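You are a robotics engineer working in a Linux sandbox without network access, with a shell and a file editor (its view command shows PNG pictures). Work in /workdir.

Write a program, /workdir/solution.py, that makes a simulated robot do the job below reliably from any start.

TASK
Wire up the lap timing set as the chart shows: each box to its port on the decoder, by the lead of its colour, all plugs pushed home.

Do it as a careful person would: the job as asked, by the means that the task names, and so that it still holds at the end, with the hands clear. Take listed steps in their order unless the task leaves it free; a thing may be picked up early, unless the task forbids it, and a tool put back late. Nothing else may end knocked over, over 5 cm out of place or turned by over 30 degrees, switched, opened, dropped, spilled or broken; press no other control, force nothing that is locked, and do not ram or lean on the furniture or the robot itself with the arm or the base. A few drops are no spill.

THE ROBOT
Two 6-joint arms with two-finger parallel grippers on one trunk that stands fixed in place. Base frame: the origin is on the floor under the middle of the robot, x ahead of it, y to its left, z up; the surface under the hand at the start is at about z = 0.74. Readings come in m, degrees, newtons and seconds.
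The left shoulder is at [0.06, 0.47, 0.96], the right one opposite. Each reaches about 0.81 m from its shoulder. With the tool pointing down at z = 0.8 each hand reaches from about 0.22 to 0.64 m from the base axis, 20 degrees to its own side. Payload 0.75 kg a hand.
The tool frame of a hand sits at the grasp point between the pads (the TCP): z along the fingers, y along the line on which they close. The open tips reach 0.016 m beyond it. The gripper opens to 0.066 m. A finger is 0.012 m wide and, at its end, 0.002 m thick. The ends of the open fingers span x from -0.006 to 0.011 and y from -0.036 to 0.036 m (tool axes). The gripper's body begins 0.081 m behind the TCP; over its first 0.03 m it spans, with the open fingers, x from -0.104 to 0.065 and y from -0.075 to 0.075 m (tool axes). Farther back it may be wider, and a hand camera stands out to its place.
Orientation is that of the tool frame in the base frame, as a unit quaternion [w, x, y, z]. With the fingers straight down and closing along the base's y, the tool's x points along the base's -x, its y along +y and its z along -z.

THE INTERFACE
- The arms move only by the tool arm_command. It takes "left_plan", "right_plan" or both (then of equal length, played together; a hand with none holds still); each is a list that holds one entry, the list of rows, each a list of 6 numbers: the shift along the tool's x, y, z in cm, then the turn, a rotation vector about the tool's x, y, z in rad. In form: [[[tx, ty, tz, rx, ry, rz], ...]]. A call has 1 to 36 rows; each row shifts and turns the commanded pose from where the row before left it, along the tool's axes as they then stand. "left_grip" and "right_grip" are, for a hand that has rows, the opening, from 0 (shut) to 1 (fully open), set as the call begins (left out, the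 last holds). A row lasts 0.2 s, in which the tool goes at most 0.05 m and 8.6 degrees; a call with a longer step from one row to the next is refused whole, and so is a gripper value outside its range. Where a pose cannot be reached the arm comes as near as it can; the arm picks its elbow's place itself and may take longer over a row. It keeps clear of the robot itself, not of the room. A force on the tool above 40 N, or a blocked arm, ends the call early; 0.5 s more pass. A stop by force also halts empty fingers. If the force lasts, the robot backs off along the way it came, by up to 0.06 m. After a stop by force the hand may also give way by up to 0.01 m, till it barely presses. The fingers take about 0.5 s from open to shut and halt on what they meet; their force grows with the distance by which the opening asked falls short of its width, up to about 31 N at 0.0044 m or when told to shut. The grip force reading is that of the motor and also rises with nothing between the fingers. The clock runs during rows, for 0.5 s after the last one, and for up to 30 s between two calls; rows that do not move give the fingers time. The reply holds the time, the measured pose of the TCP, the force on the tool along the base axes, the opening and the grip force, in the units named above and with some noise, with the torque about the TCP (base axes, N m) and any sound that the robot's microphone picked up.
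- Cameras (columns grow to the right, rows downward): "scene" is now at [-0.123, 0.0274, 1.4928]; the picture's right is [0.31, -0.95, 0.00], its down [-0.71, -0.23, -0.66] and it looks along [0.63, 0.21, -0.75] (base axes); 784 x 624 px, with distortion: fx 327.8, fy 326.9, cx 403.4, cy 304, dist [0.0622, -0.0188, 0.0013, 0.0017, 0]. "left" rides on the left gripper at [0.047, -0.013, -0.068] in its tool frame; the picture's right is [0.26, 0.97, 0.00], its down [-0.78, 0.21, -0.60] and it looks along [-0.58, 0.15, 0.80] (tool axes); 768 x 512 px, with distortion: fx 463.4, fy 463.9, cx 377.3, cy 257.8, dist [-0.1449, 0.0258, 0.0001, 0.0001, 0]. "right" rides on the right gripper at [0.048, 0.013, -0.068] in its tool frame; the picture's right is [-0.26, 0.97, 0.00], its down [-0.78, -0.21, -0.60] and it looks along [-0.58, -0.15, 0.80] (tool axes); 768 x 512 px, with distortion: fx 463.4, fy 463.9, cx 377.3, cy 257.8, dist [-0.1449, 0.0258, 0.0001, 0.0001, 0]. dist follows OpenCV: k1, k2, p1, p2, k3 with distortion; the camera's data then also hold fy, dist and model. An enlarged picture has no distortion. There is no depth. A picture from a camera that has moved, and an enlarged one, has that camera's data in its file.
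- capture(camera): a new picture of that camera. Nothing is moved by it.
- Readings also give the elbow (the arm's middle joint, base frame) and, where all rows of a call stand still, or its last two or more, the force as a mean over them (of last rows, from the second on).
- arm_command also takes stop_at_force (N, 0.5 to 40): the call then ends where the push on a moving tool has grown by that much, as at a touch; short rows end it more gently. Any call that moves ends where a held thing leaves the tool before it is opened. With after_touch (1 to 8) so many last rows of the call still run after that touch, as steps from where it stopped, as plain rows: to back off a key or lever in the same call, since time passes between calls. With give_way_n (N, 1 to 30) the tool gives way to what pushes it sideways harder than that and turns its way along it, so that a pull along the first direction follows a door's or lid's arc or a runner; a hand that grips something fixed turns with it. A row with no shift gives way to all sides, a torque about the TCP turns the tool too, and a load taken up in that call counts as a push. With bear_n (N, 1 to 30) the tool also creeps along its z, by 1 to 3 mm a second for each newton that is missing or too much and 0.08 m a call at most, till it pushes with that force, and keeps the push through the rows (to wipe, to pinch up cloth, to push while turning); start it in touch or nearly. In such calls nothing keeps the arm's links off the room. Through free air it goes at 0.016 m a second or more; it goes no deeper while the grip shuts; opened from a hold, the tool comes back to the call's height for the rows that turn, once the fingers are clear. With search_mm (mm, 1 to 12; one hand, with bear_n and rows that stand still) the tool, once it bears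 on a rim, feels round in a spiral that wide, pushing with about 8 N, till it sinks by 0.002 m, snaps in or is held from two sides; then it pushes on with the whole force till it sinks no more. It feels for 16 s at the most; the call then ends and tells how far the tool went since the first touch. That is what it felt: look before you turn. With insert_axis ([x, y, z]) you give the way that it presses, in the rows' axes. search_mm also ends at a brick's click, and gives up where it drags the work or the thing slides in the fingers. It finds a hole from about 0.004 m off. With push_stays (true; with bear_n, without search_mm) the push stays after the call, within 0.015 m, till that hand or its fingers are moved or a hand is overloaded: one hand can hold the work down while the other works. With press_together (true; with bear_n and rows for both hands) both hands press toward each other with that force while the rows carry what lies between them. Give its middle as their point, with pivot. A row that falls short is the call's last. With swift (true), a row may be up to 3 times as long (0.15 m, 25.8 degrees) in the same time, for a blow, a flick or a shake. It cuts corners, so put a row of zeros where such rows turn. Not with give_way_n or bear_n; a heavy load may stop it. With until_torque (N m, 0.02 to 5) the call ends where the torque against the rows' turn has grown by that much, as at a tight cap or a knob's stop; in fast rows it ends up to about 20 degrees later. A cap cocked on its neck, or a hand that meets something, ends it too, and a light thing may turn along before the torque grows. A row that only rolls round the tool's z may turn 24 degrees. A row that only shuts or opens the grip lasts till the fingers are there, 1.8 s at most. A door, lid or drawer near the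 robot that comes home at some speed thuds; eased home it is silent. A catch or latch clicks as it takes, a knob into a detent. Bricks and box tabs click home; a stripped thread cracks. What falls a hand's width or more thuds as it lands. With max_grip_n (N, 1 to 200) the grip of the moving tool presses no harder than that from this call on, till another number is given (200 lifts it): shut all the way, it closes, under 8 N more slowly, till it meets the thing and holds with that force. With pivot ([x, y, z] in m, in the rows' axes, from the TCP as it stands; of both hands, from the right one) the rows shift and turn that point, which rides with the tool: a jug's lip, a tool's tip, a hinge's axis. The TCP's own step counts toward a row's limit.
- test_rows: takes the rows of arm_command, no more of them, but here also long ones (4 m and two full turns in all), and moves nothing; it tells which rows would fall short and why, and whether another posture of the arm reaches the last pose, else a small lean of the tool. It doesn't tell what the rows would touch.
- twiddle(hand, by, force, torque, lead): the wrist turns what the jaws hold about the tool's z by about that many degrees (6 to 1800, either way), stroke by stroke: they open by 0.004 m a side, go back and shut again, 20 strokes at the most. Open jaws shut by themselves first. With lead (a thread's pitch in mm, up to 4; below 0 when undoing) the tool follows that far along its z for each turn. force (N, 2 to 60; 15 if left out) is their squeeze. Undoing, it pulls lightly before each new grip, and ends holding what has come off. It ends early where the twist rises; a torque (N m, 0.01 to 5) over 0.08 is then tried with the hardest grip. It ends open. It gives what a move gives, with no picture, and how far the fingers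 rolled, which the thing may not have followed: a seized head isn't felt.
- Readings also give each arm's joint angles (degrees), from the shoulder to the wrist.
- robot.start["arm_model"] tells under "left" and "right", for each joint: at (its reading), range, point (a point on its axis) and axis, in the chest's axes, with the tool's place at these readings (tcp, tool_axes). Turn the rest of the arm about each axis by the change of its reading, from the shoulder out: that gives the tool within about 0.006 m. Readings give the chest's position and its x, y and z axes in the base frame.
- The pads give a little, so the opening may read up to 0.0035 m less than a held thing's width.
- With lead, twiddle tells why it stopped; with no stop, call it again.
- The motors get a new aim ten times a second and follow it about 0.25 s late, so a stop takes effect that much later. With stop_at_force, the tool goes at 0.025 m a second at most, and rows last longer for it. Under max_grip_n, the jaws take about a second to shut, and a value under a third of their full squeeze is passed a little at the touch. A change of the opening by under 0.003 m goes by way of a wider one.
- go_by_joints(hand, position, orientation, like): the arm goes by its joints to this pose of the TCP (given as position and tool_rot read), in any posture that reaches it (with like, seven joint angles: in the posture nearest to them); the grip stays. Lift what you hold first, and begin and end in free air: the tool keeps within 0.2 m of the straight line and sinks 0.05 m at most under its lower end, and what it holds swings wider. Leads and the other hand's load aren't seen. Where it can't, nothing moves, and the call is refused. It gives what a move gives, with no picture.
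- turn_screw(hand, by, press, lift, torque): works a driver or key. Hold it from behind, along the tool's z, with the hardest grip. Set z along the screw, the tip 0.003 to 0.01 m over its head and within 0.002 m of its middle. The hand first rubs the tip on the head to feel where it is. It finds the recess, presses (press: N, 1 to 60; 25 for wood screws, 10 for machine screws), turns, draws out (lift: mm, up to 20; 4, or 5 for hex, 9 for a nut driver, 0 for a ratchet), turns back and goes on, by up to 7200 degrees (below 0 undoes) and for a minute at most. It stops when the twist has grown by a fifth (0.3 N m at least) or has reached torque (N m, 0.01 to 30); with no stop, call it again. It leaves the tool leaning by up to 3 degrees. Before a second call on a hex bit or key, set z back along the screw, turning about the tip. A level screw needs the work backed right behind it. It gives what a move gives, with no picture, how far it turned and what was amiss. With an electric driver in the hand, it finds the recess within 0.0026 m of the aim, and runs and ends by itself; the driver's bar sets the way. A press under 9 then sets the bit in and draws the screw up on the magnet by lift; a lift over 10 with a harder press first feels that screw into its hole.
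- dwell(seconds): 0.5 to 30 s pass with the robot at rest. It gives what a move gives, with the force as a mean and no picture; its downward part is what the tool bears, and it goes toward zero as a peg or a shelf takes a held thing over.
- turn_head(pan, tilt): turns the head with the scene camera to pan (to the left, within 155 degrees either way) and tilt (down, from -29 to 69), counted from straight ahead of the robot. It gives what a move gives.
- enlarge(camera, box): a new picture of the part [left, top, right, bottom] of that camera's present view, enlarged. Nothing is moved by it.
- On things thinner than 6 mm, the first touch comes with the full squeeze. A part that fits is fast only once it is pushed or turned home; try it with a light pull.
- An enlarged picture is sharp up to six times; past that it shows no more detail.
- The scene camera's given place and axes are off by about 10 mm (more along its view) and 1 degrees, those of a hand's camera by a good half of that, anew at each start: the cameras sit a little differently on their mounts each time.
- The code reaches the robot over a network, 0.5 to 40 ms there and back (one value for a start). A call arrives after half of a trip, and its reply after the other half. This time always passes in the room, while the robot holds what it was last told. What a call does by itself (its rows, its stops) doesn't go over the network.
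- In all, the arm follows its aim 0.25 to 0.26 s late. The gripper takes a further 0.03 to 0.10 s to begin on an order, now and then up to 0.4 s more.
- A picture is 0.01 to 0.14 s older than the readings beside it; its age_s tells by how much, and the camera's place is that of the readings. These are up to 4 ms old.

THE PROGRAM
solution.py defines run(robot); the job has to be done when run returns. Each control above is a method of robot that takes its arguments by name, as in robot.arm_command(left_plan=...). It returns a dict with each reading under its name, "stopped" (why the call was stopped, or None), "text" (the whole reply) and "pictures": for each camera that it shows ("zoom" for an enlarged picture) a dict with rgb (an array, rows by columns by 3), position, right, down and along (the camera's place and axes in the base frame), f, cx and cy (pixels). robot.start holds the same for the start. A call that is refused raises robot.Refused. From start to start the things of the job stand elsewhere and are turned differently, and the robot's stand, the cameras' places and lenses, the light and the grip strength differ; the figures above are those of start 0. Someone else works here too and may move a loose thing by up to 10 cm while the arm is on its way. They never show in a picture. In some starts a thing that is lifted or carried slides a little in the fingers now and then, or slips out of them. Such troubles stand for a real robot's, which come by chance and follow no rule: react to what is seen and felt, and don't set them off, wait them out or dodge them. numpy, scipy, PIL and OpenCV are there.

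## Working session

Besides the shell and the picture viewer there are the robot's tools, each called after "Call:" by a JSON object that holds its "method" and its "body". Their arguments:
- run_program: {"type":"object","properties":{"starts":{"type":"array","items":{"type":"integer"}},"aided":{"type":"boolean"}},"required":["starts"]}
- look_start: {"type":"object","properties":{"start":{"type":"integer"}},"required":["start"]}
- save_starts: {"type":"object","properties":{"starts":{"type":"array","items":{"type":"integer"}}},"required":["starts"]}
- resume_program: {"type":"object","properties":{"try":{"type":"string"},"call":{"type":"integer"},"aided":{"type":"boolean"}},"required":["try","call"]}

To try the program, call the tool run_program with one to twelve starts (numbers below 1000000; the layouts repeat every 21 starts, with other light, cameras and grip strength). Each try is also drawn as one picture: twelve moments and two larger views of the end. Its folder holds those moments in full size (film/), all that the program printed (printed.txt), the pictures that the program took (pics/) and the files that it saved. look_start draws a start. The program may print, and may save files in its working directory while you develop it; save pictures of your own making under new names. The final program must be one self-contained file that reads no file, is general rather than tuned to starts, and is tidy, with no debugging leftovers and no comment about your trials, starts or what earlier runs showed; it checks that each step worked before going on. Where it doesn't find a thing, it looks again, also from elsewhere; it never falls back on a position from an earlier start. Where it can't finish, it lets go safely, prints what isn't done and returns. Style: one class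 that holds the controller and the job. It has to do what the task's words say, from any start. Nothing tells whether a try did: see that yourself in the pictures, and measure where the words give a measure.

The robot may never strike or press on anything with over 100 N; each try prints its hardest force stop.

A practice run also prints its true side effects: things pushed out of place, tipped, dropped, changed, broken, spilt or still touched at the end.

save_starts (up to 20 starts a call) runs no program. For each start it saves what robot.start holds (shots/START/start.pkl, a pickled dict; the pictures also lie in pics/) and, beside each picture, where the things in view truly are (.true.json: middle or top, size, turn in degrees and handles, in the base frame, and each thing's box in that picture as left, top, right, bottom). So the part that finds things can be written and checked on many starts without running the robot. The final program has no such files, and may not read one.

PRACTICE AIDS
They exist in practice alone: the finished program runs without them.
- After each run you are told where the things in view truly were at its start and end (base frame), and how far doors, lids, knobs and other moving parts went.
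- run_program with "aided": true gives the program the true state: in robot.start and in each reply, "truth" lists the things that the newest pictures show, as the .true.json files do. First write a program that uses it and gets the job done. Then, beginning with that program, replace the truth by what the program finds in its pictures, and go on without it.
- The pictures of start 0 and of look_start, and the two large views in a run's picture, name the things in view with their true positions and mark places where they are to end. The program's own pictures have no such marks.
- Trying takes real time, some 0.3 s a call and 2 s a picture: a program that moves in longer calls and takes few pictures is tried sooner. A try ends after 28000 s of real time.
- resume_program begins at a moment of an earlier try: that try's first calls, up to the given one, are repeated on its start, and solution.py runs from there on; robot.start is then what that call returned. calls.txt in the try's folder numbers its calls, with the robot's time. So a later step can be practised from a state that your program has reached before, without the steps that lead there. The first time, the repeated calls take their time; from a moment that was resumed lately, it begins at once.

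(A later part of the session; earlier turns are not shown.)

```bash
cd /workdir && cat p3.py
```

```text
class Wirer:
    def __init__(self, robot):
        self.robot = robot
        self.reading = robot.start
        self.chain = {hand: arm_chain(robot.start["arm_model"][hand], robot.start["chest position"]) for hand in HANDS}
        self.mount = {}
        self.state = np.r_[0.55, -0.02, 0.74 + PORT_HEIGHT, np.zeros(len(SPREAD) - 3)]
        self.cov = np.diag(SPREAD ** 2)
        self.words, self.details = front_marks()
        self.fingers_seen = dict.fromkeys(HANDS, 0)
        self.command = {hand: self.tcp(hand) for hand in HANDS}
        self.aim = {hand: self.joints(hand) for hand in HANDS}
        self.friction = {hand: USUAL_FRICTION.copy() for hand in HANDS}
        self.open_ports = list(PORTS)
        self.setbacks = dict.fromkeys(PORTS, 0)
        self.misses = dict.fromkeys(PORTS, 0)  # how often in a row no hand has got hold of the port's plug
        self.head, self.overview = None, []  # the head camera's whole view, and its latest enlarged ones
        self.held = None  # the pose in the tool's frame of the plug that the working hand holds
        self.caught = False  # whether another cable lies on that plug
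        self.sounds = []
        self.order, self.pairs = [], []  # the leads as they are to follow each other, and which loose plug goes to which port

    # ---- calibration ----

    @staticmethod
    def given_pose(picture):
        axes = np.transpose([picture["right"], picture["down"], picture["along"]])
        return pose_of(Rotation.from_matrix(axes).as_matrix(), picture["position"])

    def tcp(self, hand):
        """The tool's pose as the motors read it."""
        axes = Rotation.from_quat(self.reading[hand + "_tool_rot"], scalar_first=True).as_matrix()
        return pose_of(axes, self.reading[hand + "_position"])

    def joints(self, hand):
        """The joint readings, sharpened by the TCP's position, which is given more finely."""
        rounded = np.radians(self.reading[hand + "_joint angles"])[self.chain[hand]["turning"]]
        return place_tcp(self.chain[hand], self.reading[hand + "_position"], rounded)

    def make_view(self, camera, picture):
        grey = np.log(cv2.cvtColor(np.ascontiguousarray(picture["rgb"]), cv2.COLOR_RGB2GRAY).astype(np.float32) + 15)
        view = dict(picture, camera=camera, pose=self.given_pose(picture), grey=cv2.GaussianBlur(grey - grey.mean(), (0, 0), 0.7))
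        view["paint"], view["fingers"] = paint_maps(picture["rgb"]), []
        if camera in HANDS:
            self.forget_local(camera)
            view["gap"], view["joints"] = self.reading[camera + "_finger_gap"], self.joints(camera)
            on_tool = inverse(forward(self.chain[camera], view["joints"])) @ view["pose"]
            view["rest"] = on_tool @ inverse(self.mount.setdefault(camera, on_tool))
            to_camera = inverse(self.camera_in_tool(camera, self.state))
            view["fingers"] = [hull_of(view, to_camera, mark["solid"]) for mark in finger_marks(view["gap"])]
        return view

    def forget_local(self, hand):
        local = LOCAL[hand]
        self.state[local] = self.cov[local, :] = self.cov[:, local] = 0
        self.cov[local, local] = np.diag(LOCAL_SPREAD ** 2)

    def rack(self, state=None):
        x, y, z, yaw = (self.state if state is None else state)[RACK]
        return pose_of(turn(yaw * UP), (x, y, z))

    def tool_pose(self, hand, joints, rest, state):
        """Where the tool truly is at these joint readings; rest is what their rounding hides."""
        pose = forward(self.chain[hand], joints + state[OFFSETS[hand]]) @ rest @ twist(state[LOCAL[hand]])
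        return pose_of(at=state[FOOT[hand]]) @ pose

    def tool(self, hand):
        return self.tool_pose(hand, self.joints(hand), np.eye(4), self.state)

    def camera_in_tool(self, hand, state):
        return self.mount[hand] @ twist(state[MOUNT[hand]])

    def camera_pose(self, view, state=None):
        state, camera = self.state if state is None else state, view["camera"]
        if camera not in HANDS:
            return view["pose"] @ twist(state[HEAD])
        return self.tool_pose(camera, view["joints"], view["rest"], state) @ self.camera_in_tool(camera, state)

    def sight(self, view, marks, to_camera, state, cov, least):
        """The marks that show where the given belief allows them, each as (score, centre, pixel)."""
        centres = np.array([mark["centre"] for mark in marks])
        _, jacobian = slopes(lambda values: project(view, carry(to_camera(values), centres)), state)
        spread = np.sqrt(np.einsum("ij,jk,ik->i", jacobian, cov, jacobian)).reshape(-1, 2)
        pose, found = to_camera(state), []
        for mark, reach in zip(marks, np.minimum(3 * spread + 4, 400).astype(int)):
            pixel, score = match(view, mark, pose, reach)
            if score > least:
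                found.append((score, mark["centre"], pixel))
        return found

    def weigh(self, view, found, to_camera, slack, start=None):
        """The belief after these sightings, which may be off by slack (m), and how many of them agree with it."""
        centres, pixels = (np.array([entry[index] for entry in found]) for index in (1, 2))
        noise = np.hypot(0.25, slack * view["f"] / carry(to_camera(self.state), centres)[:, 2])
        state, cov, misfit = fuse(lambda values: project(view, carry(to_camera(values), centres)),
                                  pixels, noise, self.state, self.cov, start, rounds=2)
        return state, cov, int((misfit < 3).sum())

    def register(self, view):
        """Refines the calibration by the labels and ports in a view; returns how many marks bore it out."""
        def to_camera(state):
            return inverse(self.camera_pose(view, state)) @ self.rack(state)
        words = sorted(self.sight(view, self.words, to_camera, self.state, self.cov, 0.45), key=lambda entry: -entry[0])
        best = (self.state, self.cov, 0)
        for seed in [[word] for word in words[:4]] or [[]]:
            state, cov, agreeing = self.weigh(view, seed, to_camera, 0.001) if seed else best
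            for marks, least, slack in ((self.words, 0.5, 0.001), (self.details, 0.6, 0.0003), (self.details, 0.7, 0.0001)):
                found = self.sight(view, marks, to_camera, state, cov, least)
                state, cov, agreeing = self.weigh(view, found, to_camera, slack, state) if found else (state, cov, 0)
            if agreeing > best[2]:
                best = (state, cov, agreeing)
            if agreeing >= 8:
                break
        if best[2] < (3 if np.trace(self.cov[RACK, RACK]) < 1e-3 else 8):
            return 0
        self.state, self.cov = best[:2]
        return best[2]

    def register_fingers(self, view):
        """Ties a hand's camera to its fingertips."""
        hand = view["camera"]

        def to_camera(state):
            return inverse(self.camera_in_tool(hand, state))
        state, cov = self.state, self.cov
        for least in (0.75, 0.85):
            found = self.sight(view, finger_marks(view["gap"]), to_camera, state, cov + np.diag(SPREAD ** 2) * 0.01, least)
            if len(found) < 2:
                return
            state, cov, agreeing = self.weigh(view, found, to_camera, 0.0002, state)
        if agreeing == 2:
            self.state, self.cov = state, cov
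            self.fingers_seen[hand] += 1

    # ---- finding plugs ----

    def table(self):
        return self.state[RACK][2] - PORT_HEIGHT

    def lying(self, colour, x, y, yaw, pitch=0.0, roll=0.0):
        """The pose of a plug that touches the table there."""
        axes = Rotation.from_euler("ZYX", (yaw, -pitch, roll)).as_matrix()
        return pose_of(axes, (x, y, self.table() - (CLOUDS[colour] @ axes[2]).min()))

    def find_plugs(self, view, colours, near, reach):
        """The plugs that lie within reach (m, in x and y) of a place, best first."""
        step = 0.001
        low = np.subtract(near[:2], reach) - 0.04
        x, y = np.meshgrid(*(np.arange(start, start + 2 * span + 0.08, step) for start, span in zip(low, reach)))
        grid = np.stack([x, y, np.full_like(x, self.table() + 0.007)], -1)
        pixels = project(view, carry(inverse(self.camera_pose(view)), grid))
        usable = within(view, pixels) & (carry(inverse(self.rack()), grid)[..., 0] < -0.006)
        maps = {name: sample(image, pixels) * usable.astype(np.float32) for name, image in view["paint"].items()}
        zones = ((None, patch((-0.014, 0.014), (-0.005, 0.005)), 1.0),
                 (None, np.vstack([patch((-0.012, 0.012), side) for side in ((-0.014, -0.012), (0.012, 0.014))]), -0.5),
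                 (None, patch((0.021, 0.025), (-0.006, 0.006)), -0.3),
                 (None, patch((-0.024, -0.02), (-0.006, 0.006)), -0.3),
                 ("black", patch((-0.024, -0.018), (-0.002, 0.002)), 0.3),
                 (None, patch((-0.036, -0.03), (-0.004, 0.004)), 0.4))
        yaws, slides = (values.ravel() for values in np.meshgrid(np.radians(np.arange(-180, 180, 4)), np.arange(-8, 9, 2) * step))
        ahead = np.c_[np.cos(yaws), np.sin(yaws)]
        bases = np.stack([ahead, ahead[:, ::-1] * (-1, 1)], 1)
        plugs = []
        for colour in colours:
            thick = cv2.GaussianBlur(maps[colour], (0, 0), 5.5)
            for row, column in np.argwhere((thick > 0.45) & (thick == cv2.dilate(thick, np.ones((15, 15), np.uint8))))[:40]:
                centres = np.array([x[row, column], y[row, column]]) + ahead * slides[:, None]
                scores = sum(weight * sample(maps[name or colour], (centres[:, None] + points @ bases - low) / step).mean(1)
                             for name, points, weight in zones)
                best = scores.argmax()
                if scores[best] > 0.65 and (np.abs(centres[best] - near[:2]) < reach).all():
                    plugs.append(dict(colour=colour, score=scores[best], pose=self.lying(colour, *centres[best], yaws[best])))
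        return distinct(plug for plug in plugs if not self.is_seated(view, plug))

    def is_seated(self, view, plug):
        """Whether what seems to lie on the table is a plug in its port, on the same line of sight."""
        eye = self.camera_pose(view)[:3, 3]
        ray = (plug["pose"][:3, 3] - eye) / np.linalg.norm(plug["pose"][:3, 3] - eye)
        return any(np.linalg.norm(np.cross(self.seat(port)[:3, 3] - eye, ray)) < 0.012
                   for port in PORTS if port[0] == plug["colour"] and port not in self.open_ports)

    def cable_points(self, views, colours):
        """Points in front of the rack at which the views agree that a cable of these colours runs."""
        axes = np.arange(-0.28, -0.024, 0.003), np.arange(-0.6, 0.6, 0.003), np.arange(0.002, 0.11, 0.003) - PORT_HEIGHT
        grid = carry(self.rack(), np.stack(np.meshgrid(*axes), -1).reshape(len(axes[1]), -1, 3))
        votes, voters = np.zeros((2, *grid.shape[:2]))
        for view in views:
            pixels = project(view, carry(inverse(self.camera_pose(view)), grid))
            paint = np.max([view["paint"][colour] for colour in colours], axis=0)
            broad = cv2.dilate(cv2.erode(paint, np.ones((19, 19))), np.ones((25, 25)))
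            weight = within(view, pixels) * sample((1 - broad) * (1 - 0.7 * view["paint"]["black"]), pixels)
            votes, voters = votes + weight * sample(cv2.dilate(paint, np.ones((3, 3))), pixels), voters + weight
        points = grid[(votes > 2.2) & (votes > 0.75 * voters)]
        cells, members = np.unique(np.round(points / 0.008), axis=0, return_inverse=True)
        points = np.array([points[members == cell].mean(0) for cell in range(len(cells))]).reshape(-1, 3)
        return points[((cdist(points, points) < 0.016).sum(1) > 3) & (cdist(points, self.seated()) > 0.008).all(1)]

    def seated(self):
        """Points along the plugs that are home."""
        line = [(x, 0, 0) for x in np.arange(-0.022, 0.015, 0.004)]
        return np.array([carry(self.seat(port), line) for port in PORTS if port not in self.open_ports]).reshape(-1, 3)
```

```bash
cd /workdir && sed -n 1,400p p4.py
```

```text
    # ---- moving ----

    def joints_for(self, hand, pose, near):
        """The joint readings at which the tool truly has a pose; None where that is out of reach."""
        read = shifted(pose, *-self.state[FOOT[hand]]) @ inverse(twist(self.state[LOCAL[hand]]))
        joints = posture(self.chain[hand], read, near)
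        return None if joints is None else joints - self.state[OFFSETS[hand]]

    def goal(self, hand, pose, near):
        """The joint readings for a pose, or for as near to its orientation as the wrist goes."""
        chain, joints = self.chain[hand], self.joints_for(hand, pose, near)
        if joints is None:
            raise Setback(f"the {hand} arm cannot reach {np.round(pose[:3, 3], 2)}")
        return place_tcp(chain, forward(chain, joints)[:3, 3], joints.clip(*(chain["limits"] + (0.02, -0.02)).T))

    def ease(self, hand, *poses, near=USUAL_JOINTS):
        """How far the arm stays from its limits on a short way through these poses; below zero if it cannot go it."""
        chain, least = self.chain[hand], np.inf
        corners = np.array([carry(inverse(self.rack()) @ pose, GRIPPER) for pose in poses])
        if corners[..., 0].max() > -0.002 or corners[:, GRIPPER[:, 2] < 0, 2].min() < 0.012 - PORT_HEIGHT:
            return -1.0
        for index, pose in enumerate(poses):
            joints = self.joints_for(hand, pose, near)
            if joints is None or (carry(forward(chain, joints), GRIPPER)[:, ::2] < STAND).all(1).any():
                return -1.0
            change, near = joints - near, joints
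            if abs(change[3] + change[5]) > 2.6 or index and np.abs(change).max() > 2.2:
                return -1.0
            least = min(least, margin(chain, joints))
        return least

    def send(self, hand, rows, **options):
        """One arm command. Returns why it fell short, if it did."""
        self.reading = self.robot.arm_command(**{hand + "_plan": [np.array(rows, float).tolist()]}, **options)
        self.sounds += [sound for sound in ("snap", "pop") if sound in self.reading.get("heard", "")]
        trouble = self.reading["stopped"] or "out of reach" in self.reading["text"] and "fell short of its way"
        if trouble:
            self.command[hand], self.aim[hand] = self.tcp(hand), self.joints(hand)
        return trouble

    def grip(self, hand, gap):
        self.send(hand, np.zeros((3, 6)), **{hand + "_grip": gap / FULL_GAP})
        return self.reading[hand + "_finger_gap"]

    def rows_to(self, hand, aim, least=1):
        """Rows that take the arm's aim to other joint angles."""
        self.aim[hand] = aim.clip(*(self.chain[hand]["limits"] + (0.005, -0.005)).T)
        pose, rows = forward(self.chain[hand], self.aim[hand]), []
        step = untwist(inverse(self.command[hand]) @ pose)
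        for left in range(int(max(np.linalg.norm(step[:3]) / 0.14, np.linalg.norm(step[3:]) / 0.047)) + least, 0, -1):
            step = untwist(inverse(self.command[hand]) @ pose) / left
            self.command[hand] = self.command[hand] @ twist(step)
            rows.append(np.r_[100 * step[3:], step[:3]])
        return rows

    def drive(self, hand, goals, **options):
        """Leads the arm through joint goals.

        The aim runs ahead of each big joint by what sag and friction swallow; each move sharpens that guess."""
        joints, (sag, play) = self.joints(hand), self.friction[hand]
        lag, sense, rows = (self.aim[hand] - joints)[:3], np.zeros(3), []
        for goal in goals:
            for station in waypoints(self.chain[hand], joints, goal, 0.04 if self.held is None else 0.025):
                step, joints = (station - joints)[:3], station
                sense = np.where(np.abs(step) > 0.001, np.sign(step), sense)
                lag = np.where(np.abs(step) > 0.001, sag + play * sense, lag)
                rows += self.rows_to(hand, station + np.r_[lag, 0, 0, 0])
        for first in range(0, len(rows), 35):
            trouble = self.send(hand, rows[first:first + 35] + [np.zeros(6)], **options)
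            if trouble:
                raise Setback(f"the {hand} arm: {trouble}")
        surprise = ((self.aim[hand] - self.joints(hand))[:3] - sag - play * sense).clip(-0.015, 0.015) * np.abs(sense)
        sag += (0.9 if len(rows) > 3 else 0.55) * surprise
        play += (0.0 if len(rows) > 3 else 0.3) * surprise * sense
        sag[:] = sag.clip(USUAL_FRICTION[0] - 0.03, USUAL_FRICTION[0] + 0.03)
        play[:] = play.clip(0.4 * USUAL_FRICTION[1], 1.6 * USUAL_FRICTION[1])

    def move(self, hand, *poses, **options):
        """Takes the tool through true poses."""
        goals = [self.joints(hand)]
        for pose in poses:
            goals.append(self.goal(hand, pose, goals[-1]))
        self.drive(hand, goals[1:], **options)

    def correction(self, hand, pose, point, gain=1.0):
        """Joint angles that take a point of the tool from where it has got to on to where a pose has it,
        and the point's levers about the big joints."""
        joints = self.joints(hand)
        wrist = self.goal(hand, pose, joints)[3:]
        tool = self.tool_pose(hand, joints + np.r_[0, 0, 0, wrist - self.aim[hand][3:]], np.eye(4), self.state)
        jacobian = forward(self.chain[hand], joints, True)[1][:, :3]
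        lever = jacobian[3:] + np.cross(jacobian[:3].T, tool[:3, :3] @ point).T
        return np.r_[joints[:3] + gain * np.linalg.solve(lever, carry(pose, point) - carry(tool, point)), wrist], lever

    def settle(self, hand, pose, point, tolerance, tries):
        """Nudges the arm until a point of the tool is where a pose has it, within a tolerance for each axis."""
        for _ in range(tries):
            if (np.abs(carry(pose, point) - carry(self.tool(hand), point)) < tolerance).all():
                return
            self.drive(hand, [self.correction(hand, pose, point, 0.9)[0]])

    def cruising(self, pose):
        """The pose at the height for travel, and so far from the fronts that the hand may turn."""
        depth = carry(inverse(self.rack()), pose[:3, 3])[0]
        return shifted(pose, x=min(0, -0.105 - depth), z=max(0, (CREEP if self.caught else CRUISE) - pose[2, 3]))

    def fly(self, hand, pose, near=USUAL_JOINTS, **options):
        """Up, across and down to a pose, which is reached in the posture most like near."""
        goal = self.goal(hand, pose, near)
        for last in (False, False, True):
            rise = self.goal(hand, self.cruising(self.tool(hand)), self.joints(hand))
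            try:
                return self.drive(hand, [rise, self.goal(hand, self.cruising(pose), goal), goal], **options)
            except Setback:
                if last or self.reading["stopped"]:
                    raise

    def park(self, hand):
        """Takes the hand out of the head camera's view and sets its wrist and its commanded pose right."""
        outward, chain = OUTWARD[hand], self.chain[hand]
        pose = pose_of(tool_axes(0.35 * outward, TILT), np.multiply(PARK, (1, outward, 1)))
        joints = posture(chain, pose, USUAL_JOINTS)
        with suppress(Setback):
            self.drive(hand, [place_tcp(chain, self.cruising(self.tool(hand))[:3, 3], self.joints(hand)), joints])
        with suppress(self.robot.Refused):
            turned = Rotation.from_matrix(pose[:3, :3]).as_quat(scalar_first=True)
            self.reading = self.robot.go_by_joints(hand=hand, position=pose[:3, 3].tolist(), orientation=turned.tolist(),
                                                   like=np.insert(np.degrees(joints), 2, 0).tolist())
            self.command[hand], self.aim[hand] = (self.tcp(hand), self.joints(hand)) if self.reading["stopped"] else (pose, joints)

    # ---- looking ----

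    def look(self, hand):
        view = self.make_view(hand, self.robot.capture(camera=hand)["pictures"][hand])
        if self.fingers_seen[hand] < 2 and view["gap"] > 0.02:
            self.register_fingers(view)
        view["marks"] = self.register(view)
        return view

    def aim_head(self, pan, tilt):
        self.reading = self.robot.turn_head(pan=pan, tilt=tilt)
        self.head = self.make_view("scene", self.robot.capture(camera="scene")["pictures"]["scene"])

    def survey(self):
        """Three enlarged pictures from the head that cover the table and the fronts."""
        self.overview = []
        for middle in (0.0, 0.36, -0.36):
            y = self.state[RACK][1] + middle
            corners = np.array([(x, y + side, z) for x, z in ((0.23, 0.74), (0.60, 0.83)) for side in (-0.2, 0.2)])
            pixels = project(self.head, carry(inverse(self.head["pose"]), corners))
            size = np.array(self.head["rgb"].shape[1::-1])
            half = size * (np.ptp(pixels, axis=0) / size).max() / 2
            centre = ((pixels.min(0) + pixels.max(0)) / 2).clip(half, size - half)
            box = np.r_[centre - half, centre + half].astype(int).tolist()
            view = self.make_view("scene", self.robot.enlarge(camera="scene", box=box)["pictures"]["zoom"])
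            view["middle"], view["marks"] = (0.38, y), self.register(view)
            self.overview.append(view)

    def scout(self):
        """Pictures of the whole table from the hands."""
        views = []
        for hand, outward in OUTWARD.items():
            for x, y in ((0.42, 0.42), (0.42, 0.24), (0.40, 0.06), (0.28, 0.06), (0.28, 0.24), (0.34, 0.55)):
                with suppress(Setback):
                    self.fly(hand, pose_of(tool_axes(0, TILT), (x, outward * y, 0.95)), **{hand + "_grip": 1.0})
                    views.append(dict(self.look(hand), middle=(x + 0.03, outward * y)))
            self.park(hand)
        return views

    def calibrate(self, hand):
        """Shows the hand's camera the labels from many sides; tells whether it has seen enough."""
        outward, good = OUTWARD[hand], 0
        for x, y, z, yaw, tilt in ((-0.09, 0.20, 0.10, 0, 45), (-0.12, 0.08, 0.13, 0, 62), (-0.12, 0.30, 0.13, 15, 62),
                                   (-0.10, 0.24, 0.09, -35, 55), (-0.10, 0.16, 0.09, 20, 50), (-0.06, 0.34, 0.05, 10, 42),
                                   (-0.06, 0.10, 0.05, -10, 42)):
            pose = self.rack() @ pose_of(tool_axes(np.radians(outward * yaw), np.radians(tilt)), (x, outward * y, z))
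            if self.ease(hand, pose) > 0.03 and (good or z > 0.08):
                with suppress(Setback):
                    self.drive(hand, [self.goal(hand, pose, USUAL_JOINTS)], **{hand + "_grip": 0.45})
                    good += self.look(hand)["marks"] > 0
        self.park(hand)
        return good >= 3 and self.fingers_seen[hand] > 0

    def loose_plugs(self, views):
        """The plugs that are seen lying, as many of each colour as it has open ports."""
        wanted = [colour for colour, _ in self.open_ports]
        colours = [colour for colour in LEADS if colour in wanted]
        found = distinct([plug for view in views for plug in self.find_plugs(view, colours, view["middle"], (0.18, 0.21))
                          if view["camera"] not in HANDS or self.fit_lying(view, plug)[1] > 0.5])
        return [plug for colour in colours for plug in [plug for plug in found if plug["colour"] == colour][:wanted.count(colour)]]

    def fit_lying(self, view, plug):
        """The pose that best explains a lying plug's outline, and how well it does. Its cable may hold it askew."""
        colour, camera, fits = plug["colour"], self.camera_pose(view), []
        eye, place = camera[:3, 3], plug["pose"][:3, 3]
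        for roll in np.radians((0, 25, -25, 90, 55, -55) if colour == "blue" else (0,)):
            for pitch in np.radians((0, -14, 14, -28)):
                pose = self.lying(colour, *place[:2], yaw_of(plug["pose"]), pitch, roll)
                pose[:3, 3] = place + (eye - place) * (pose[2, 3] - place[2]) / (eye[2] - place[2])
                shift, quality = fit_plug(view, inverse(camera) @ pose, colour, ON_TABLE, 14)
                fits.append((quality - 0.15 * abs(pitch) - 0.04 * (roll != 0), pose @ twist(shift)))
            quality, pose = max(fits, key=lambda fit: fit[0])
            if quality > 0.5:
                break
        return (pose, quality) if quality > 0.3 else (plug["pose"], 0.0)

    def spot_plug(self, view, plug, reach):
        """The plug as a hand's picture shows it, within reach of where it was thought to lie."""
        options = []
        for found in self.find_plugs(view, [plug["colour"]], plug["pose"][:3, 3], (reach, reach))[:3]:
            pose, quality = self.fit_lying(view, found)
            if quality or found["score"] > 0.9:
                merit = found["score"] + quality - 6 * distance(pose, plug["pose"]) + 0.2 * pose[:3, 0] @ plug["pose"][:3, 0]
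                options.append((merit, dict(plug, pose=pose)))
        if not options:
            raise Setback("the plug is not where it was seen")
        return max(options, key=lambda option: option[0])[1]

    def measure_held(self, hand, colour):
        """Takes a picture of the held plug and updates its pose in the hand. Tells whether the plug was made out,
        and at which places along it a cable lies over it."""
        self.check_held(hand, colour)
        view = self.look(hand)
        to_camera, fits = inverse(self.camera_in_tool(hand, self.state)), []
        for swing, reach in ((0, 20), (0, 50), (0.26, 25), (-0.26, 25), (0.52, 25), (-0.52, 25)):
            held = swung(self.held, swing)
            shift, quality = fit_plug(view, to_camera @ held, colour, IN_HAND, reach)
            shift = shift if swing else shift - shift.clip(-FIT_NOISE, FIT_NOISE)
            fits.append((quality - (0.12 if colour == "blue" else 0.06) * (swing != 0), held @ twist(shift)))
        quality, held = max(fits, key=lambda fit: fit[0])
        if quality > 0.33:
            self.held = held
        places = overlaid(view, to_camera @ self.held, colour)
        self.caught = len(places) > 1
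        return quality > 0.33, places

    def check_held(self, hand, colour):
        if self.reading[hand + "_finger_gap"] < BODIES[colour][1] - 0.005:
            self.held = None
            raise Setback("the plug has slipped out of the fingers")

    def check_sitting(self, recognised):
        """Makes sure that the plug is held as it must be to go into a port."""
        if self.caught:
            raise Setback("a cable hangs on the plug")
        if not recognised or abs(tilt_of(self.held) - TILT) > 0.28:
            raise Setback("the plug does not sit well in the fingers")
        if carry(inverse(self.held), FINGER)[:, 0].max() > BODY_LENGTH / 2 - 0.0015:
            raise Setback("the plug has slid in the fingers")

    # ---- planning ----

    def seat(self, port, roll=0.0, gap=0.0):
        """A plug's pose when it is home in a port, or this far short of it."""
        colour, side = port
        return self.rack() @ pose_of(turn((roll, 0, 0)), (-BODY_LENGTH / 2 - gap, LEADS[colour][side], 0))

    def settled(self, plug, steepest=0.6):
        """A lying plug's pose without what cannot be told from above: a roll, a slight pitch, a slight gap to the table."""
        pose, pitch = plug["pose"], pitch_of(plug["pose"])
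        pitch = np.clip(pitch * ramp(abs(pitch), 0.07, 0.105), -0.6, steepest)
        lying = self.lying(plug["colour"], *pose[:2, 3], yaw_of(pose), pitch)
        return shifted(lying, z=max(0, pose[2, 3] - lying[2, 3] - 0.001))

    def choose_roll(self, hand, port, grasp):
        """The easiest roll of the hand about a plug that goes into a port, as (cost, roll); None if there is none.
        A stretched arm feels its own friction as a great force, which leaves it little to push with."""
        options = []
        for roll in np.radians((0,) if port[0] == "blue" else (0, 10, -10, 20, -20, 30, -30)):
            home = self.seat(port, roll) @ grasp
            ease = self.ease(hand, home, self.seat(port, roll, LEADS[port[0]]["pin"][0] + GATE) @ grasp)
            if ease > 0.05:
                stretch = 1 / np.sin(self.joints_for(hand, home, USUAL_JOINTS)[2] / 2)
                options.append((0.2 * abs(roll) + max(0, 0.2 - ease) + 0.8 * max(0, stretch - 1.5), roll))
                if options[-1][0] <= 0.2 * abs(roll):
                    break
        return min(options, default=None)

    def takers(self, port):
        """The hands that serve a port well, each with its cost and its roll."""
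        rolls = {hand: roll for hand in HANDS if (roll := self.choose_roll(hand, port, grasp_of(port[0])))}
        return {hand: roll for hand, roll in rolls.items() if roll[0] < min(rolls.values())[0] + 0.4}

    def hold(self, plug, tilt, skew, along=-0.002):
        """The tool's pose on a lying plug. It follows the plug's pitch as far as the table allows."""
        return self.settled(plug, 0.05) @ grasp_of(plug["colour"], tilt, along, skew)

    def choose_skew(self, hand, plug, style=USUAL_STYLE, least=0.04):
        """The easiest turn of the hand against a lying plug, as (cost, skew); None if there is none.
        The plug follows it as the fingers shut."""
        (tilt, flip, near), options = style, []
        for skew in np.radians((0, 7, -7, 14, -14, 22, -22, 30, -30, 38, -38)):
            tool = self.hold(plug, tilt, flip + skew)
            ease = self.ease(hand, tool, shifted(tool, z=HOVER), near=near)
            if ease > least:
                options.append((0.3 * abs(skew) + max(0, 0.14 - ease), flip + skew))
            if ease > 0.14:
                break
        return min(options, default=None)

    def partner(self, port):
        """The pose of the loose plug at the other end of a port's lead, if there is one."""
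        return next((plug["pose"] for plug, other in self.pairs if other[0] == port[0] and other != port), None)

    def hazard(self, colour, pose, port):
        """How surely (0 to 1) the finished cable of one colour will be in the way of a plug of another, which lies
        at this pose and goes to this port: it lies over the plug, or it parts the two plugs so that the leads will clasp."""
        course, to_rack, partner = drape(colour), inverse(self.rack()), self.partner(port)

        def inside(plug, along=0.0):
            return cv2.pointPolygonTest(course, tuple(1000 * carry(to_rack @ plug, (along, 0, 0))[:2]), True) / 1000

        def cover(plug):
            return ramp(-min(abs(inside(plug, along)) for along in (-0.012, 0.008, tip_of(port[0]))), -0.034, -0.018)
        parted = partner is not None and cover(partner) < 0.5 and inside(pose) * inside(partner) < 0
        return max(cover(pose), (0.8 if parted else 0.2) * (inside(pose) * inside(self.seat(port)) < 0))

    def drag(self, plug, port):
        """How far a plug's partner is dragged when the plug goes to its port first; worse if it must pass the partner,
        which puts a loop into the cable."""
        partner, seat = self.partner(port), self.seat(port)
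        if partner is None:
            return 0.0
        passing = np.sign((partner - plug["pose"])[1, 3]) * (seat - partner)[1, 3] > -0.03
        return distance(seat, partner) - SLACK + 0.5 * passing

    def pairings(self, plugs):
        """Which plug may go to which port. The left plug of a lead takes the left port, so that no loop forms."""
        pairs = []
        for plug in plugs:
            ports = sorted((port for port in self.open_ports if port[0] == plug["colour"]), key=lambda port: LEADS[port[0]][port[1]])
            for other in plugs:
                if other["colour"] == plug["colour"] and other is not plug:
                    ahead = plug["pose"][:3, 0] + other["pose"][:3, 0] + (0.3, 0, 0)
                    ports = [ports[int(np.cross(ahead, (plug["pose"] - other["pose"])[:3, 3])[2] > 0)]]
            pairs += [(plug, port) for port in ports if self.setbacks[port] < PATIENCE]
        return pairs

    def choose_order(self):
        """The order of the leads in which finished cables are least in the way. A lead that is begun comes first."""
        colours = [colour for colour in LEADS if any(port[0] == colour for _, port in self.pairs)]
        hazards = [(port[0], {colour: self.hazard(colour, plug["pose"], port) for colour in colours}) for plug, port in self.pairs]
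        drags = {colour: min(self.drag(plug, port) for plug, port in self.pairs if port[0] == colour) for colour in colours}
        haste = {colour: 20 * any(port not in self.open_ports for port in PORTS if port[0] == colour)
                 + 30 * max(0, drags[colour] - 0.02) + 0.1 * (colour == "blue") for colour in colours}

        def cost(order):
            covered = sum(max((by[earlier] for earlier in order[:order.index(colour)]), default=0) for colour, by in hazards)
            return covered + sum(haste[colour] * place for place, colour in enumerate(order))
        return min(permutations(colours), key=cost)

    def choose_job(self):
        """The next plug, its port and the hand that takes it there; no hand if it has to be set aside first."""
        self.order = self.choose_order()
        colour = self.order[0]
        in_the_way = [(self.hazard(colour, plug["pose"], port) - 0.1 * self.setbacks[port], plug, port)
                      for plug, port in self.pairs if port[0] != colour and self.setbacks[port] < 3]
        hazard, plug, port = max(in_the_way, key=lambda entry: entry[0], default=(0, None, None))
        if hazard > 0.5:
            return plug, port, None
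        plug, port = min((pair for pair in self.pairs if pair[1][0] == colour),
                         key=lambda pair: self.drag(*pair) + 0.1 * self.setbacks[pair[1]])
        hands = [(roll[0] + skew[0], hand) for hand, roll in self.takers(port).items() if (skew := self.choose_skew(hand, plug))]
        return plug, port, min(hands)[1] if hands else None

    def clutter(self, pose, colour):
        """How much of the other leads the head has seen around a place on the table."""
        view = min(self.overview, key=lambda view: abs(view["middle"][1] - pose[1, 3]))
        points = np.insert(patch((-0.035, tip_of(colour) + 0.005), (-0.024, 0.024)), 2, 0, axis=1)
        return paint_at(view, inverse(self.camera_pose(view)) @ pose, points, set(LEADS) - {colour}).mean()

    def spot_cost(self, spot, pose, port):
        """How bad a spot is for the plug that now has this pose and is meant for this port."""
        colour, partner, yaw = port[0], self.partner(port), yaw_of(spot)
        other_end = next(self.seat(other) for other in PORTS if other[0] == colour and other != port)
        mate = other_end if partner is None else partner
        way = np.linalg.norm((spot - pose)[:2, 3])
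        apart = (spot - mate)[1, 3] * np.sign((self.seat(port) - other_end)[1, 3])
        earlier = [other for other in LEADS if other not in self.order[self.order.index(colour):]]
        crossed = sum((plug["pose"] - pose)[1, 3] * (spot - plug["pose"])[1, 3] > 0 for plug, other in self.pairs if other[0] in earlier)
        return (max(way, 0.17 - 2.5 * way) + 0.3 * distance(spot, self.seat(port)) + 0.08 * abs(yaw) + 0.05 * abs(yaw - yaw_of(pose))
                + 3 * self.clutter(spot, colour) + 0.3 * crossed
                + 0.5 * max((self.hazard(other, spot, port) for other in earlier), default=0)
                + 0.4 * ramp(-apart, -0.03, -0.015) + 0.4 * ramp(-distance(spot, mate), -0.05, -0.035)
                + 3 * max(0, apart + 0.04 - SLACK, distance(spot, other_end) - SLACK))

    def choose_spot(self, pose, port, holds):
        """Where to lay the plug that has this pose, and by which of the holds: each is a hand, its joint angles and its
        pose in the plug's frame. The spot is clear, and if it can be, one from which the plug may go to its port."""
        colour, yaw, takers = port[0], yaw_of(pose), self.takers(port)
        spots = [self.lying(colour, self.state[RACK][0] - back, pose[1, 3] + aside, turned)
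                 for back in (0.06, 0.08, 0.10, 0.125, 0.155) for aside in np.arange(-0.36, 0.37, 0.015)
                 for turned in (-0.5, 0.0, 0.5) + ((yaw / 2, yaw) if abs(yaw) > 1.2 else ())]
        ranked = sorted(((self.spot_cost(spot, pose, port), spot) for spot in spots), key=lambda entry: entry[0])
        bearable = np.inf if colour == self.order[0] else ranked[0][0] + 0.12

        def takeable(spot):
            tools = [shifted(spot @ grasp_of(colour, skew=skew), -0.008, aside) for skew in (-0.1, 0.1) for aside in (-0.012, 0.012)]
            return any(all(self.ease(taker, tool) > 0.05 for tool in tools) for taker in takers)
```

```bash
cd /workdir && sed -n 400,790p p4.py
```

```text
            return any(all(self.ease(taker, tool) > 0.05 for tool in tools) for taker in takers)
        for _, spot in chain_of((entry for entry in ranked if entry[0] < bearable and takeable(entry[1])), ranked):
            for hold in holds:
                hand, near, grasp = hold
                if self.ease(hand, shifted(spot @ grasp, z=0.03), spot @ grasp, near=near) > 0.04:
                    return spot, hold
        raise Setback("there is no place to lay the plug")

    def choose_mover(self, plug, port):
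        """The hand and the style of grasp that can set a plug aside."""
        options = []
        for hand in HANDS:
            for style in STYLES:
                tilt, flip, near = style
                if skew := self.choose_skew(hand, plug, style):
                    joints = self.joints_for(hand, self.hold(plug, tilt, skew[1]), near)
                    options.append((skew[0] + 0.1 * (TILT - tilt), (hand, joints, grasp_of(port[0], tilt, skew=flip)), style))
        options.sort(key=lambda option: option[0])
        chosen = self.choose_spot(plug["pose"], port, [hold for _, hold, _ in options])[1]
        return next((hold[0], style) for _, hold, style in options if hold is chosen)

    # ---- taking and laying plugs ----

    def grasp(self, hand, plug, style, along):
        """The tool's pose for taking a lying plug, and the order for the fingers' opening."""
        skew = self.choose_skew(hand, plug, style, least=0.0)
        if not skew:
            raise Setback(f"the plug lies out of the {hand} hand's reach")
        gap = (BODIES[plug["colour"]][0] + 0.014 * abs(np.sin(skew[1]))) / abs(np.cos(skew[1])) + 0.011
        return self.hold(plug, style[0], skew[1], along), {hand + "_grip": gap / FULL_GAP}

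    def pick(self, hand, plug, port, style=USUAL_STYLE):
        """Homes in on a lying plug, grasps it where no cable is in the way, and lifts it. Tells whether it was made out there."""
        colour = plug["colour"]
        tool, opening = self.grasp(hand, plug, style, -0.002)
        self.fly(hand, shifted(tool, z=HOVER), style[2], **opening)
        seen = self.spot_plug(self.look(hand), plug, 0.025)["pose"]
        plug = dict(plug, pose=self.lying(colour, *seen[:2, 3], yaw_of(seen)))
        tool, opening = self.grasp(hand, plug, style, -0.002)
        self.move(hand, shifted(tool, z=CLOSE_LOOK), **opening)
        view = self.look(hand)
        plug = self.spot_plug(view, plug, 0.015)
        to_camera = inverse(self.camera_pose(view)) @ self.settled(plug)
        along = min((-0.002, -0.005, 0.001, -0.008),
                    key=lambda along: round(flanks(view, to_camera, (along - 0.012, along + 0.006)).sum() / 0.003))
        tool, opening = self.grasp(hand, plug, style, along)
        self.move(hand, shifted(tool, z=0.014), **opening)
        self.settle(hand, shifted(tool, z=0.014), FINGERTIPS, (0.002, 0.002, 0.005), 2)
        width = self.shut_on(hand, tool)
        if min(abs(width - side) for side in BODIES[colour]) > 0.0016:
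            self.send(hand, np.zeros((2, 6)), **opening)
            width = self.shut_on(hand, shifted(tool, z=0.0035))
        if width > BODIES[colour][0] + 0.006:
            raise Setback("the fingers shut on something else")
        self.held = between_pads(inverse(self.tool(hand)) @ self.settled(plug))
        self.check_held(hand, colour)
        self.misses[port] = 0
        if width < BODIES[colour][0] - 0.0025 and colour == "blue":
            self.topple(hand, port)
            raise Setback("the plug lay on its edge")
        self.lift(hand, colour, overlaid(view, to_camera, colour), CLOSE_LOOK)
        recognised, places = self.measure_held(hand, colour)
        if self.caught and self.lift(hand, colour, places, 0.0):
            recognised, _ = self.measure_held(hand, colour)
        if abs(self.reading[hand + "_finger_gap"] + PAD_GIVE - BODIES[colour][0]) > 0.0016:
            self.caught = True
            raise Setback("the fingers do not hold the plug alone")
        return recognised

    def shut_on(self, hand, tool):
        """Shuts the fingers at a pose; returns the width of what they hold."""
        self.move(hand, tool)
        self.settle(hand, tool, FINGERTIPS, (0.003, 0.003, 0.0015), 3)
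        return self.grip(hand, 0.0) + PAD_GIVE

    def lift(self, hand, colour, places, height):
        """Lifts the held plug. If a cable lies across it ahead of the fingers, at these places, it is first drawn out
        from under that; tells whether it was. A cable that runs between the fingers would only be torn along."""
        tool, pads = shifted(self.tool(hand), z=0.004), carry(inverse(self.held), PADS)[0]
        way, across = [tool], len(places) > 1 and places.min() > pads + 0.002
        if across:
            back = (tool @ self.held)[:3, 0] * (-1, -1, 0) * (tip_of(colour) - places.min() + 0.02)
            way += [shifted(tool, *share * back) for share in (1.0, 0.7, 0.4)
                    if self.ease(hand, shifted(tool, *share * back), near=self.joints(hand)) > 0][:1]
        self.move(hand, *way, shifted(way[-1], z=height))
        return across

    def topple(self, hand, port):
        """Rolls a flat plug that is held by its edges past its tipping point, this way or that, and lets it sink flat."""
        plug, grasp = shifted(self.tool(hand) @ self.held, z=0.035), inverse(self.held)
        tools = [plug @ pose_of(turn((roll * (-1) ** self.setbacks[port], 0, 0))) @ grasp for roll in (0.9, -0.9, 0.75, -0.75)]
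        self.move(hand, plug @ grasp, *[tool for tool in tools if self.ease(hand, tool, near=self.joints(hand)) > -0.1][:1])
        self.let_go(hand)

    def set_aside(self, hand, port):
        """Lays the held plug on a clear spot, drawing it forward so that its cable trails behind."""
        self.check_held(hand, port[0])
        near, tilt = self.joints(hand), tilt_of(self.held)
        excess = tilt - np.clip(tilt, 0, TILT)
        grasp = inverse(swung(self.held, excess))
        spot, _ = self.choose_spot(self.tool(hand) @ self.held, port, [(hand, near, grasp)])
        tool = shifted(spot @ grasp, z=0.001 + 0.02 * abs(excess))
        behind = shifted(tool, *spot[:3, 0] * -0.03 + 0.03 * UP)
        self.fly(hand, behind if self.ease(hand, behind, tool, near=near) > 0 else shifted(tool, z=0.03), near)
        self.move(hand, shifted(tool, z=0.008))
        self.settle(hand, tool, FINGERTIPS, (0.004, 0.004, 0.002), 2)
        self.let_go(hand)

    def let_go(self, hand):
        """Opens the fingers and draws them back along themselves."""
        self.held, self.caught = None, False
        self.grip(hand, 0.027)
        tool = self.tool(hand)
        self.move(hand, shifted(tool, *-0.03 * tool[:3, 2] + 0.01 * UP))

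    # ---- fetching a plug that has strayed ----

    def pinches(self, colour, cable, point, others):
        """The ways to take a cable near one of its points, and none of the others: a hand, its posture and its pose."""
        around = cable[np.linalg.norm((cable - point) * (1, 1, 0.6), axis=1) < 0.018]
        run = np.linalg.svd((around - around.mean(0))[:, :2])[2][0]
        stretch = dict(colour=colour, pose=pose_of(turn(np.arctan2(run[1] * np.sign(run[0]), abs(run[0])) * UP), around.mean(0)))
        depth, options = np.clip(stretch["pose"][2, 3] - self.table() - 0.012, 0, 0.008), []
        clearances = ((others, (0.008, 0.011, 0.04)), (self.seated(), (0.02, 0.03, 0.048)))
        for hand, style in product(HANDS, STYLES):
            if len(around) > 3 and (skew := self.choose_skew(hand, stretch, style)):
                tool = shifted(self.hold(stretch, style[0], skew[1], along=0.002), z=-0.002) @ pose_of(at=(0, 0, depth))
                if not any((np.abs(carry(inverse(tool), points) - (0, 0, -0.022)) < room).all(1).any() for points, room in clearances):
                    options.append((skew[0], hand, style[2], tool))
        return [option[1:] for option in sorted(options, key=lambda option: option[0])]

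    def choose_pull(self, port, views):
        """How to draw a port's plug into the open by its cable, without tugging at the lead's other end:
        a hand, its posture, its pose on the cable and its pose afterwards."""
        colour = port[0]
        cable, others = (self.cable_points(views, colours) for colours in ([colour], set(LEADS) - {colour}))
        if len(cable) < 10:
            raise Setback("its cable is not to be seen")
        anchors = [carry(self.seat(other), (-0.025, 0, 0)) for other in PORTS if other[0] == colour and other not in self.open_ports]
        run = run_along(cable, anchors[0] if anchors else cable[cable[:, 0].argmin()])
        cable, run = cable[np.isfinite(run)], run[np.isfinite(run)]
        lost = cable[run.argmax()]
        ends = np.array([(x, lost[1] + aside, self.table() + 0.03) for aside in np.arange(-0.15, 0.16, 0.03)
                         for x in np.linspace(0.35, self.state[RACK][0] - 0.08, 5)])
        merits = np.linalg.norm((ends - lost)[:, :2], axis=1) - 0.4 * np.abs(ends - lost)[:, 1]
        for anchor in anchors:
            apart = (ends - anchor)[:, 1] * np.sign(self.seat(port)[1, 3] - anchor[1])
            merits += np.minimum(apart, 0.15 * apart)
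        for reach in np.arange(run.max() - 0.01 * (self.setbacks[port] % 3), 0.05 * len(anchors), -0.012):
            point = cable[np.abs(run - reach).argmin()]
            for hand, near, tool in self.pinches(colour, cable, point, others):
                for end in ends[np.argsort(-merits)]:
                    pulled = pose_of(tool[:3, :3], end)
                    if (np.linalg.norm(end - lost) > np.linalg.norm(point - lost) + 0.06
                            and all(np.linalg.norm(end - anchor) < 0.85 * reach for anchor in anchors)
                            and self.ease(hand, tool, pulled, near=near) > 0):
                        return hand, near, tool, pulled
        raise Setback("there is no place to take its cable")

    def retrieve(self, port, views):
        """Draws a plug that cannot be seen or reached out into the open by its cable."""
        hand, near, tool, pulled = self.choose_pull(port, views)
        try:
            self.fly(hand, shifted(tool, z=0.03), near, **{hand + "_grip": 0.02 / FULL_GAP})
            self.settle(hand, shifted(tool, z=0.03), FINGERTIPS, (0.002, 0.002, 0.005), 2)
            if not 0.0016 < self.shut_on(hand, tool) < 0.007:
                raise Setback("the fingers have missed its cable")
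            self.move(hand, shifted(tool, z=0.015), shifted(pulled, z=0.03), pulled)
        finally:
            self.give_up(hand, port)
            self.park(hand)

    # ---- plugging in ----

    def offering(self, port, roll, place):
        """The tool's pose that has the held plug's tip at a place, counted from a port's mouth in the rack's axes."""
        return shifted(self.seat(port, roll, LEADS[port[0]]["pin"][0]), *self.rack()[:3, :3] @ place) @ inverse(self.held)

    def tip(self, hand, port):
        """Where the held plug's tip is, counted likewise."""
        return carry(inverse(self.seat(port)) @ self.tool(hand) @ self.held, (tip_of(port[0]), 0, 0)) - (BODY_LENGTH / 2, 0, 0)

    def press(self, hand, port, roll, place, force):
        """Leads the tip a short step on to a place, and lets it lean with a force (N). Returns where it has got to.

        The arm is ten times stiffer along itself than across, so the force is made joint by joint."""
        goal, lever = self.correction(hand, self.offering(port, roll, place), carry(self.held, (tip_of(port[0]), 0, 0)))
        sag, play = self.friction[hand]
        lag = sag + play * ((goal - self.joints(hand))[:3] / 0.001).clip(-1, 1) + (self.rack()[:3, :3] @ force) @ lever / STIFFNESS
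        self.send(hand, self.rows_to(hand, goal + np.r_[lag, 0, 0, 0], least=2) + [np.zeros(6)])
        self.check_held(hand, port[0])
        return self.tip(hand, port)

    def feel(self, hand, port, roll, height):
        """Wipes the tip lightly across the port. Returns the depth at which it met the front, or None if it did not catch."""
        outward, point = OUTWARD[hand], carry(self.held, (tip_of(port[0]), 0, 0))
        aside = 0.0012 * outward
        self.move(hand, self.offering(port, roll, (-0.010, aside, height)))
        for depth, tries in ((-0.0065, 1), (-0.0035, 3)):
            self.settle(hand, self.offering(port, roll, (depth, aside, height)), point, (0.0018, 0.002, 0.0013), tries)
        tip = self.press(hand, port, roll, (0, aside, height), (3, 0, 0))
        touch, aside = tip[0], tip[1]
        for step in range(8):
            before, aside = tip, outward * (min(outward * tip[1], outward * aside) - 0.0012)
            tip = self.press(hand, port, roll, (tip[0] + 0.001, aside, height), (6, -1.8 * outward, 0))
            if step == 0 and abs(tip[1]) > 0.0015:
                touch = tip[0]
            if tip[0] - touch > 0.001 or outward * (before[1] - tip[1]) < 0.0004 and abs(tip[1]) < 0.0025:
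                return touch
            if outward * tip[1] < -0.0035:
                break
        return None

    def push_home(self, hand, port, roll, touch):
        """Pushes the plug on, harder where it sticks, and eases off again; tells whether it has snapped home."""
        pin, start, force, snaps = LEADS[port[0]]["pin"][0], self.tip(hand, port), 9, self.sounds.count("snap")
        tip = start
        for _ in range(40):
            before, step = tip, 0.002 if touch + 0.002 < tip[0] < pin - 0.014 else 0.001
            tip = self.press(hand, port, roll, tip + (step, 0, 0), (force, 0, 0))
            force += 3 * (tip[0] - before[0] < 0.0005)
            skidded = tip[0] < touch + 0.003 and np.linalg.norm((tip - start)[1:]) > 0.003
            if self.sounds.count("snap") > snaps or skidded or force > (27 if touch + 0.0025 < tip[0] < pin - 0.001 else 15):
                break
        if self.sounds.count("snap") > snaps:
            tip = self.press(hand, port, roll, tip + (0.0005, 0, 0), (12, 0, 0))
        self.press(hand, port, roll, tip, (0, 0, 0))
        return self.sounds.count("snap") > snaps

    def withdraw(self, hand, port, roll):
        """Draws the held plug straight out of a port; tells whether it came. One that holds fast has latched."""
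        tip, stuck = self.tip(hand, port), 0
        while tip[0] > 0.0045:
            before, tip = tip, self.press(hand, port, roll, tip - (0.002, 0, 0), (-6, 0, 0))
            stuck += before[0] - tip[0] < 0.0005
            if stuck > 3:
                self.press(hand, port, roll, tip, (0, 0, 0))
                return False
        self.move(hand, self.offering(port, roll, (-0.010, *tip[1:])), self.offering(port, roll, (-GATE, 0, 0.012)))
        return True

    def plug_in(self, hand, port):
        """Carries the held plug to a port and pushes it home."""
        easiest = self.choose_roll(hand, port, inverse(self.held))
        if not easiest:
            raise Setback(f"the {hand} hand cannot bring the plug to its port")
        roll = easiest[1]
        self.fly(hand, self.offering(port, roll, (-GATE, 0, 0.012)))
        for height in (0.0003, 0.0003, -0.002, 0.0025, -0.0035, 0.004):
            self.check_sitting(self.measure_held(hand, port[0])[0])
            if self.ease(hand, self.offering(port, roll, (LEADS[port[0]]["pin"][0], 0, 0)), near=self.joints(hand)) < 0:
                raise Setback("the plug has swung in the fingers")
            touch = self.feel(hand, port, roll, height)
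            if touch is not None and self.push_home(hand, port, roll, touch) or not self.withdraw(hand, port, roll):
                self.open_ports.remove(port)
                return self.let_go(hand)
        raise Setback("the plug does not go into its port")

    # ---- checking the ports ----

    def shortfall(self, hand, port):
        """Looks at a port from above. Returns how far the plug in it is from home; None if there is no plug."""
        colour, pin = port[0], LEADS[port[0]]["pin"][0]
        tool = shifted(self.seat(port) @ grasp_of(colour, along=-0.008), z=0.045)
        if distance(self.tool(hand), tool) > 0.2:
            self.fly(hand, tool, **{hand + "_grip": 0.6})
        else:
            self.move(hand, tool, **{hand + "_grip": 0.6})
        view = self.look(hand)
        seat = inverse(self.camera_pose(view)) @ self.seat(port)
        merit, gap = max((shoulder(view, seat @ pose_of(at=(-gap, aside, 0)), colour), gap)
                         for gap in np.arange(-0.002, pin, 0.00025) for aside in (-0.001, 0, 0.001))
        return gap if merit > 0.5 else None

    def reseat(self, hand, port, roll, gap):
        """Takes hold of a plug that sticks in its port and pushes it home."""
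        plug = self.seat(port, roll, gap)
        tool = plug @ grasp_of(port[0], along=-0.004)
        above = shifted(tool, *-0.02 * tool[:3, 2])
        self.move(hand, above, **{hand + "_grip": 0.028 / FULL_GAP})
        self.settle(hand, above, FINGERTIPS, (0.003, 0.002, 0.003), 2)
        self.move(hand, tool)
        self.settle(hand, tool, FINGERTIPS, (0.002, 0.001, 0.002), 3)
        self.grip(hand, 0.0)
        self.held = between_pads(inverse(self.tool(hand)) @ plug)
        try:
            self.push_home(hand, port, roll, 0.0)
        finally:
            self.let_go(hand)

    def inspect(self):
        """Looks at every port closely, pushes home what is not, and notes which ports are still open."""
        rolls = {port: self.takers(port) for port in PORTS}
        for hand in HANDS:
            ports = [port for port in PORTS if rolls[port] and min(rolls[port], key=rolls[port].get) == hand]
            for port in sorted(ports, key=lambda port: -OUTWARD[hand] * LEADS[port[0]][port[1]]):
                with suppress(Setback):
                    gap = self.shortfall(hand, port)
                    if gap is not None and gap > HOME:
                        self.reseat(hand, port, rolls[port][hand][1], gap)
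                        gap = self.shortfall(hand, port)
                    self.open_ports = [other for other in self.open_ports if other != port]
                    if gap is None or gap > 2 * HOME:
                        self.open_ports.append(port)
            self.park(hand)

    # ---- the job ----

    def prepare(self):
        """Finds the rack and calibrates the cameras and the arms on it."""
        for hand in HANDS:
            self.park(hand)
        for pan, tilt in ((0.0, 48.0), (10.0, 42.0), (-10.0, 54.0)):
            self.aim_head(pan, tilt)
            self.survey()
            if any(view["marks"] for view in self.overview):
                break
        else:
            raise Setback("the decoder is not to be seen")
        for hand in HANDS:
            if not (self.calibrate(hand) or self.calibrate(hand)):
                raise Setback(f"the {hand} camera does not make out the labels")

    def work(self, plug, port, hand):
        """Takes one plug to its port, or sets it aside. Whatever happens, the hand ends empty and parked."""
        self.misses[port] += 1
        try:
            if hand:
                self.check_sitting(self.pick(hand, plug, port))
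                self.plug_in(hand, port)
            else:
                self.setbacks[port] += 1
                hand, style = self.choose_mover(plug, port)
                self.pick(hand, plug, port, style)
                self.set_aside(hand, port)
        except Setback as setback:
            print(f"{port[0]} lead, {port[1]} end: {setback}")
            self.setbacks[port] += 1
            if hand:
                self.give_up(hand, port)
        if hand:
            self.park(hand)

    def give_up(self, hand, port):
        """Lays down what the hand still holds, and opens it."""
        for _ in range(2):
            with suppress(Setback):
                if self.held is not None:
                    return self.set_aside(hand, port)
        with suppress(Setback):
            self.let_go(hand)

    def strayed(self, views):
        """Notes which plugs lie where. Returns an open port for which there is none to be had, if there is one."""
        self.pairs = self.pairings(self.loose_plugs(views))
        served = [port for _, port in self.pairs if self.misses[port] < 2]
        return next((port for port in self.open_ports if port not in served and self.setbacks[port] < PATIENCE), None)

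    def wire(self):
        """Goes on plugging as long as a port is open and worth another try."""
        while any(self.setbacks[port] < PATIENCE for port in self.open_ports) and sum(self.setbacks.values()) < 3 * PATIENCE:
            self.survey()
            views = self.overview + (self.scout() if self.strayed(self.overview) else [])
            port = self.strayed(views)
            if not port:
                self.work(*self.choose_job())
                continue
            try:
                self.retrieve(port, views)
            except Setback as setback:
                print(f"{port[0]} lead, {port[1]} end: {setback}")
            self.setbacks[port] += 1
            self.misses[port] = 0

    def run(self):
        try:
            self.prepare()
            for _ in range(4):
                self.wire()
                pops = self.sounds.count("pop")
                self.inspect()
                if not self.open_ports and self.sounds.count("pop") == pops:
                    break
        except Setback as setback:
            print(f"Stopping: {setback}")
        for colour, side in self.open_ports:
            print(f"Not done: the {colour} lead is not plugged home in the {side}.")


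def run(robot):
    Wirer(robot).run()
```

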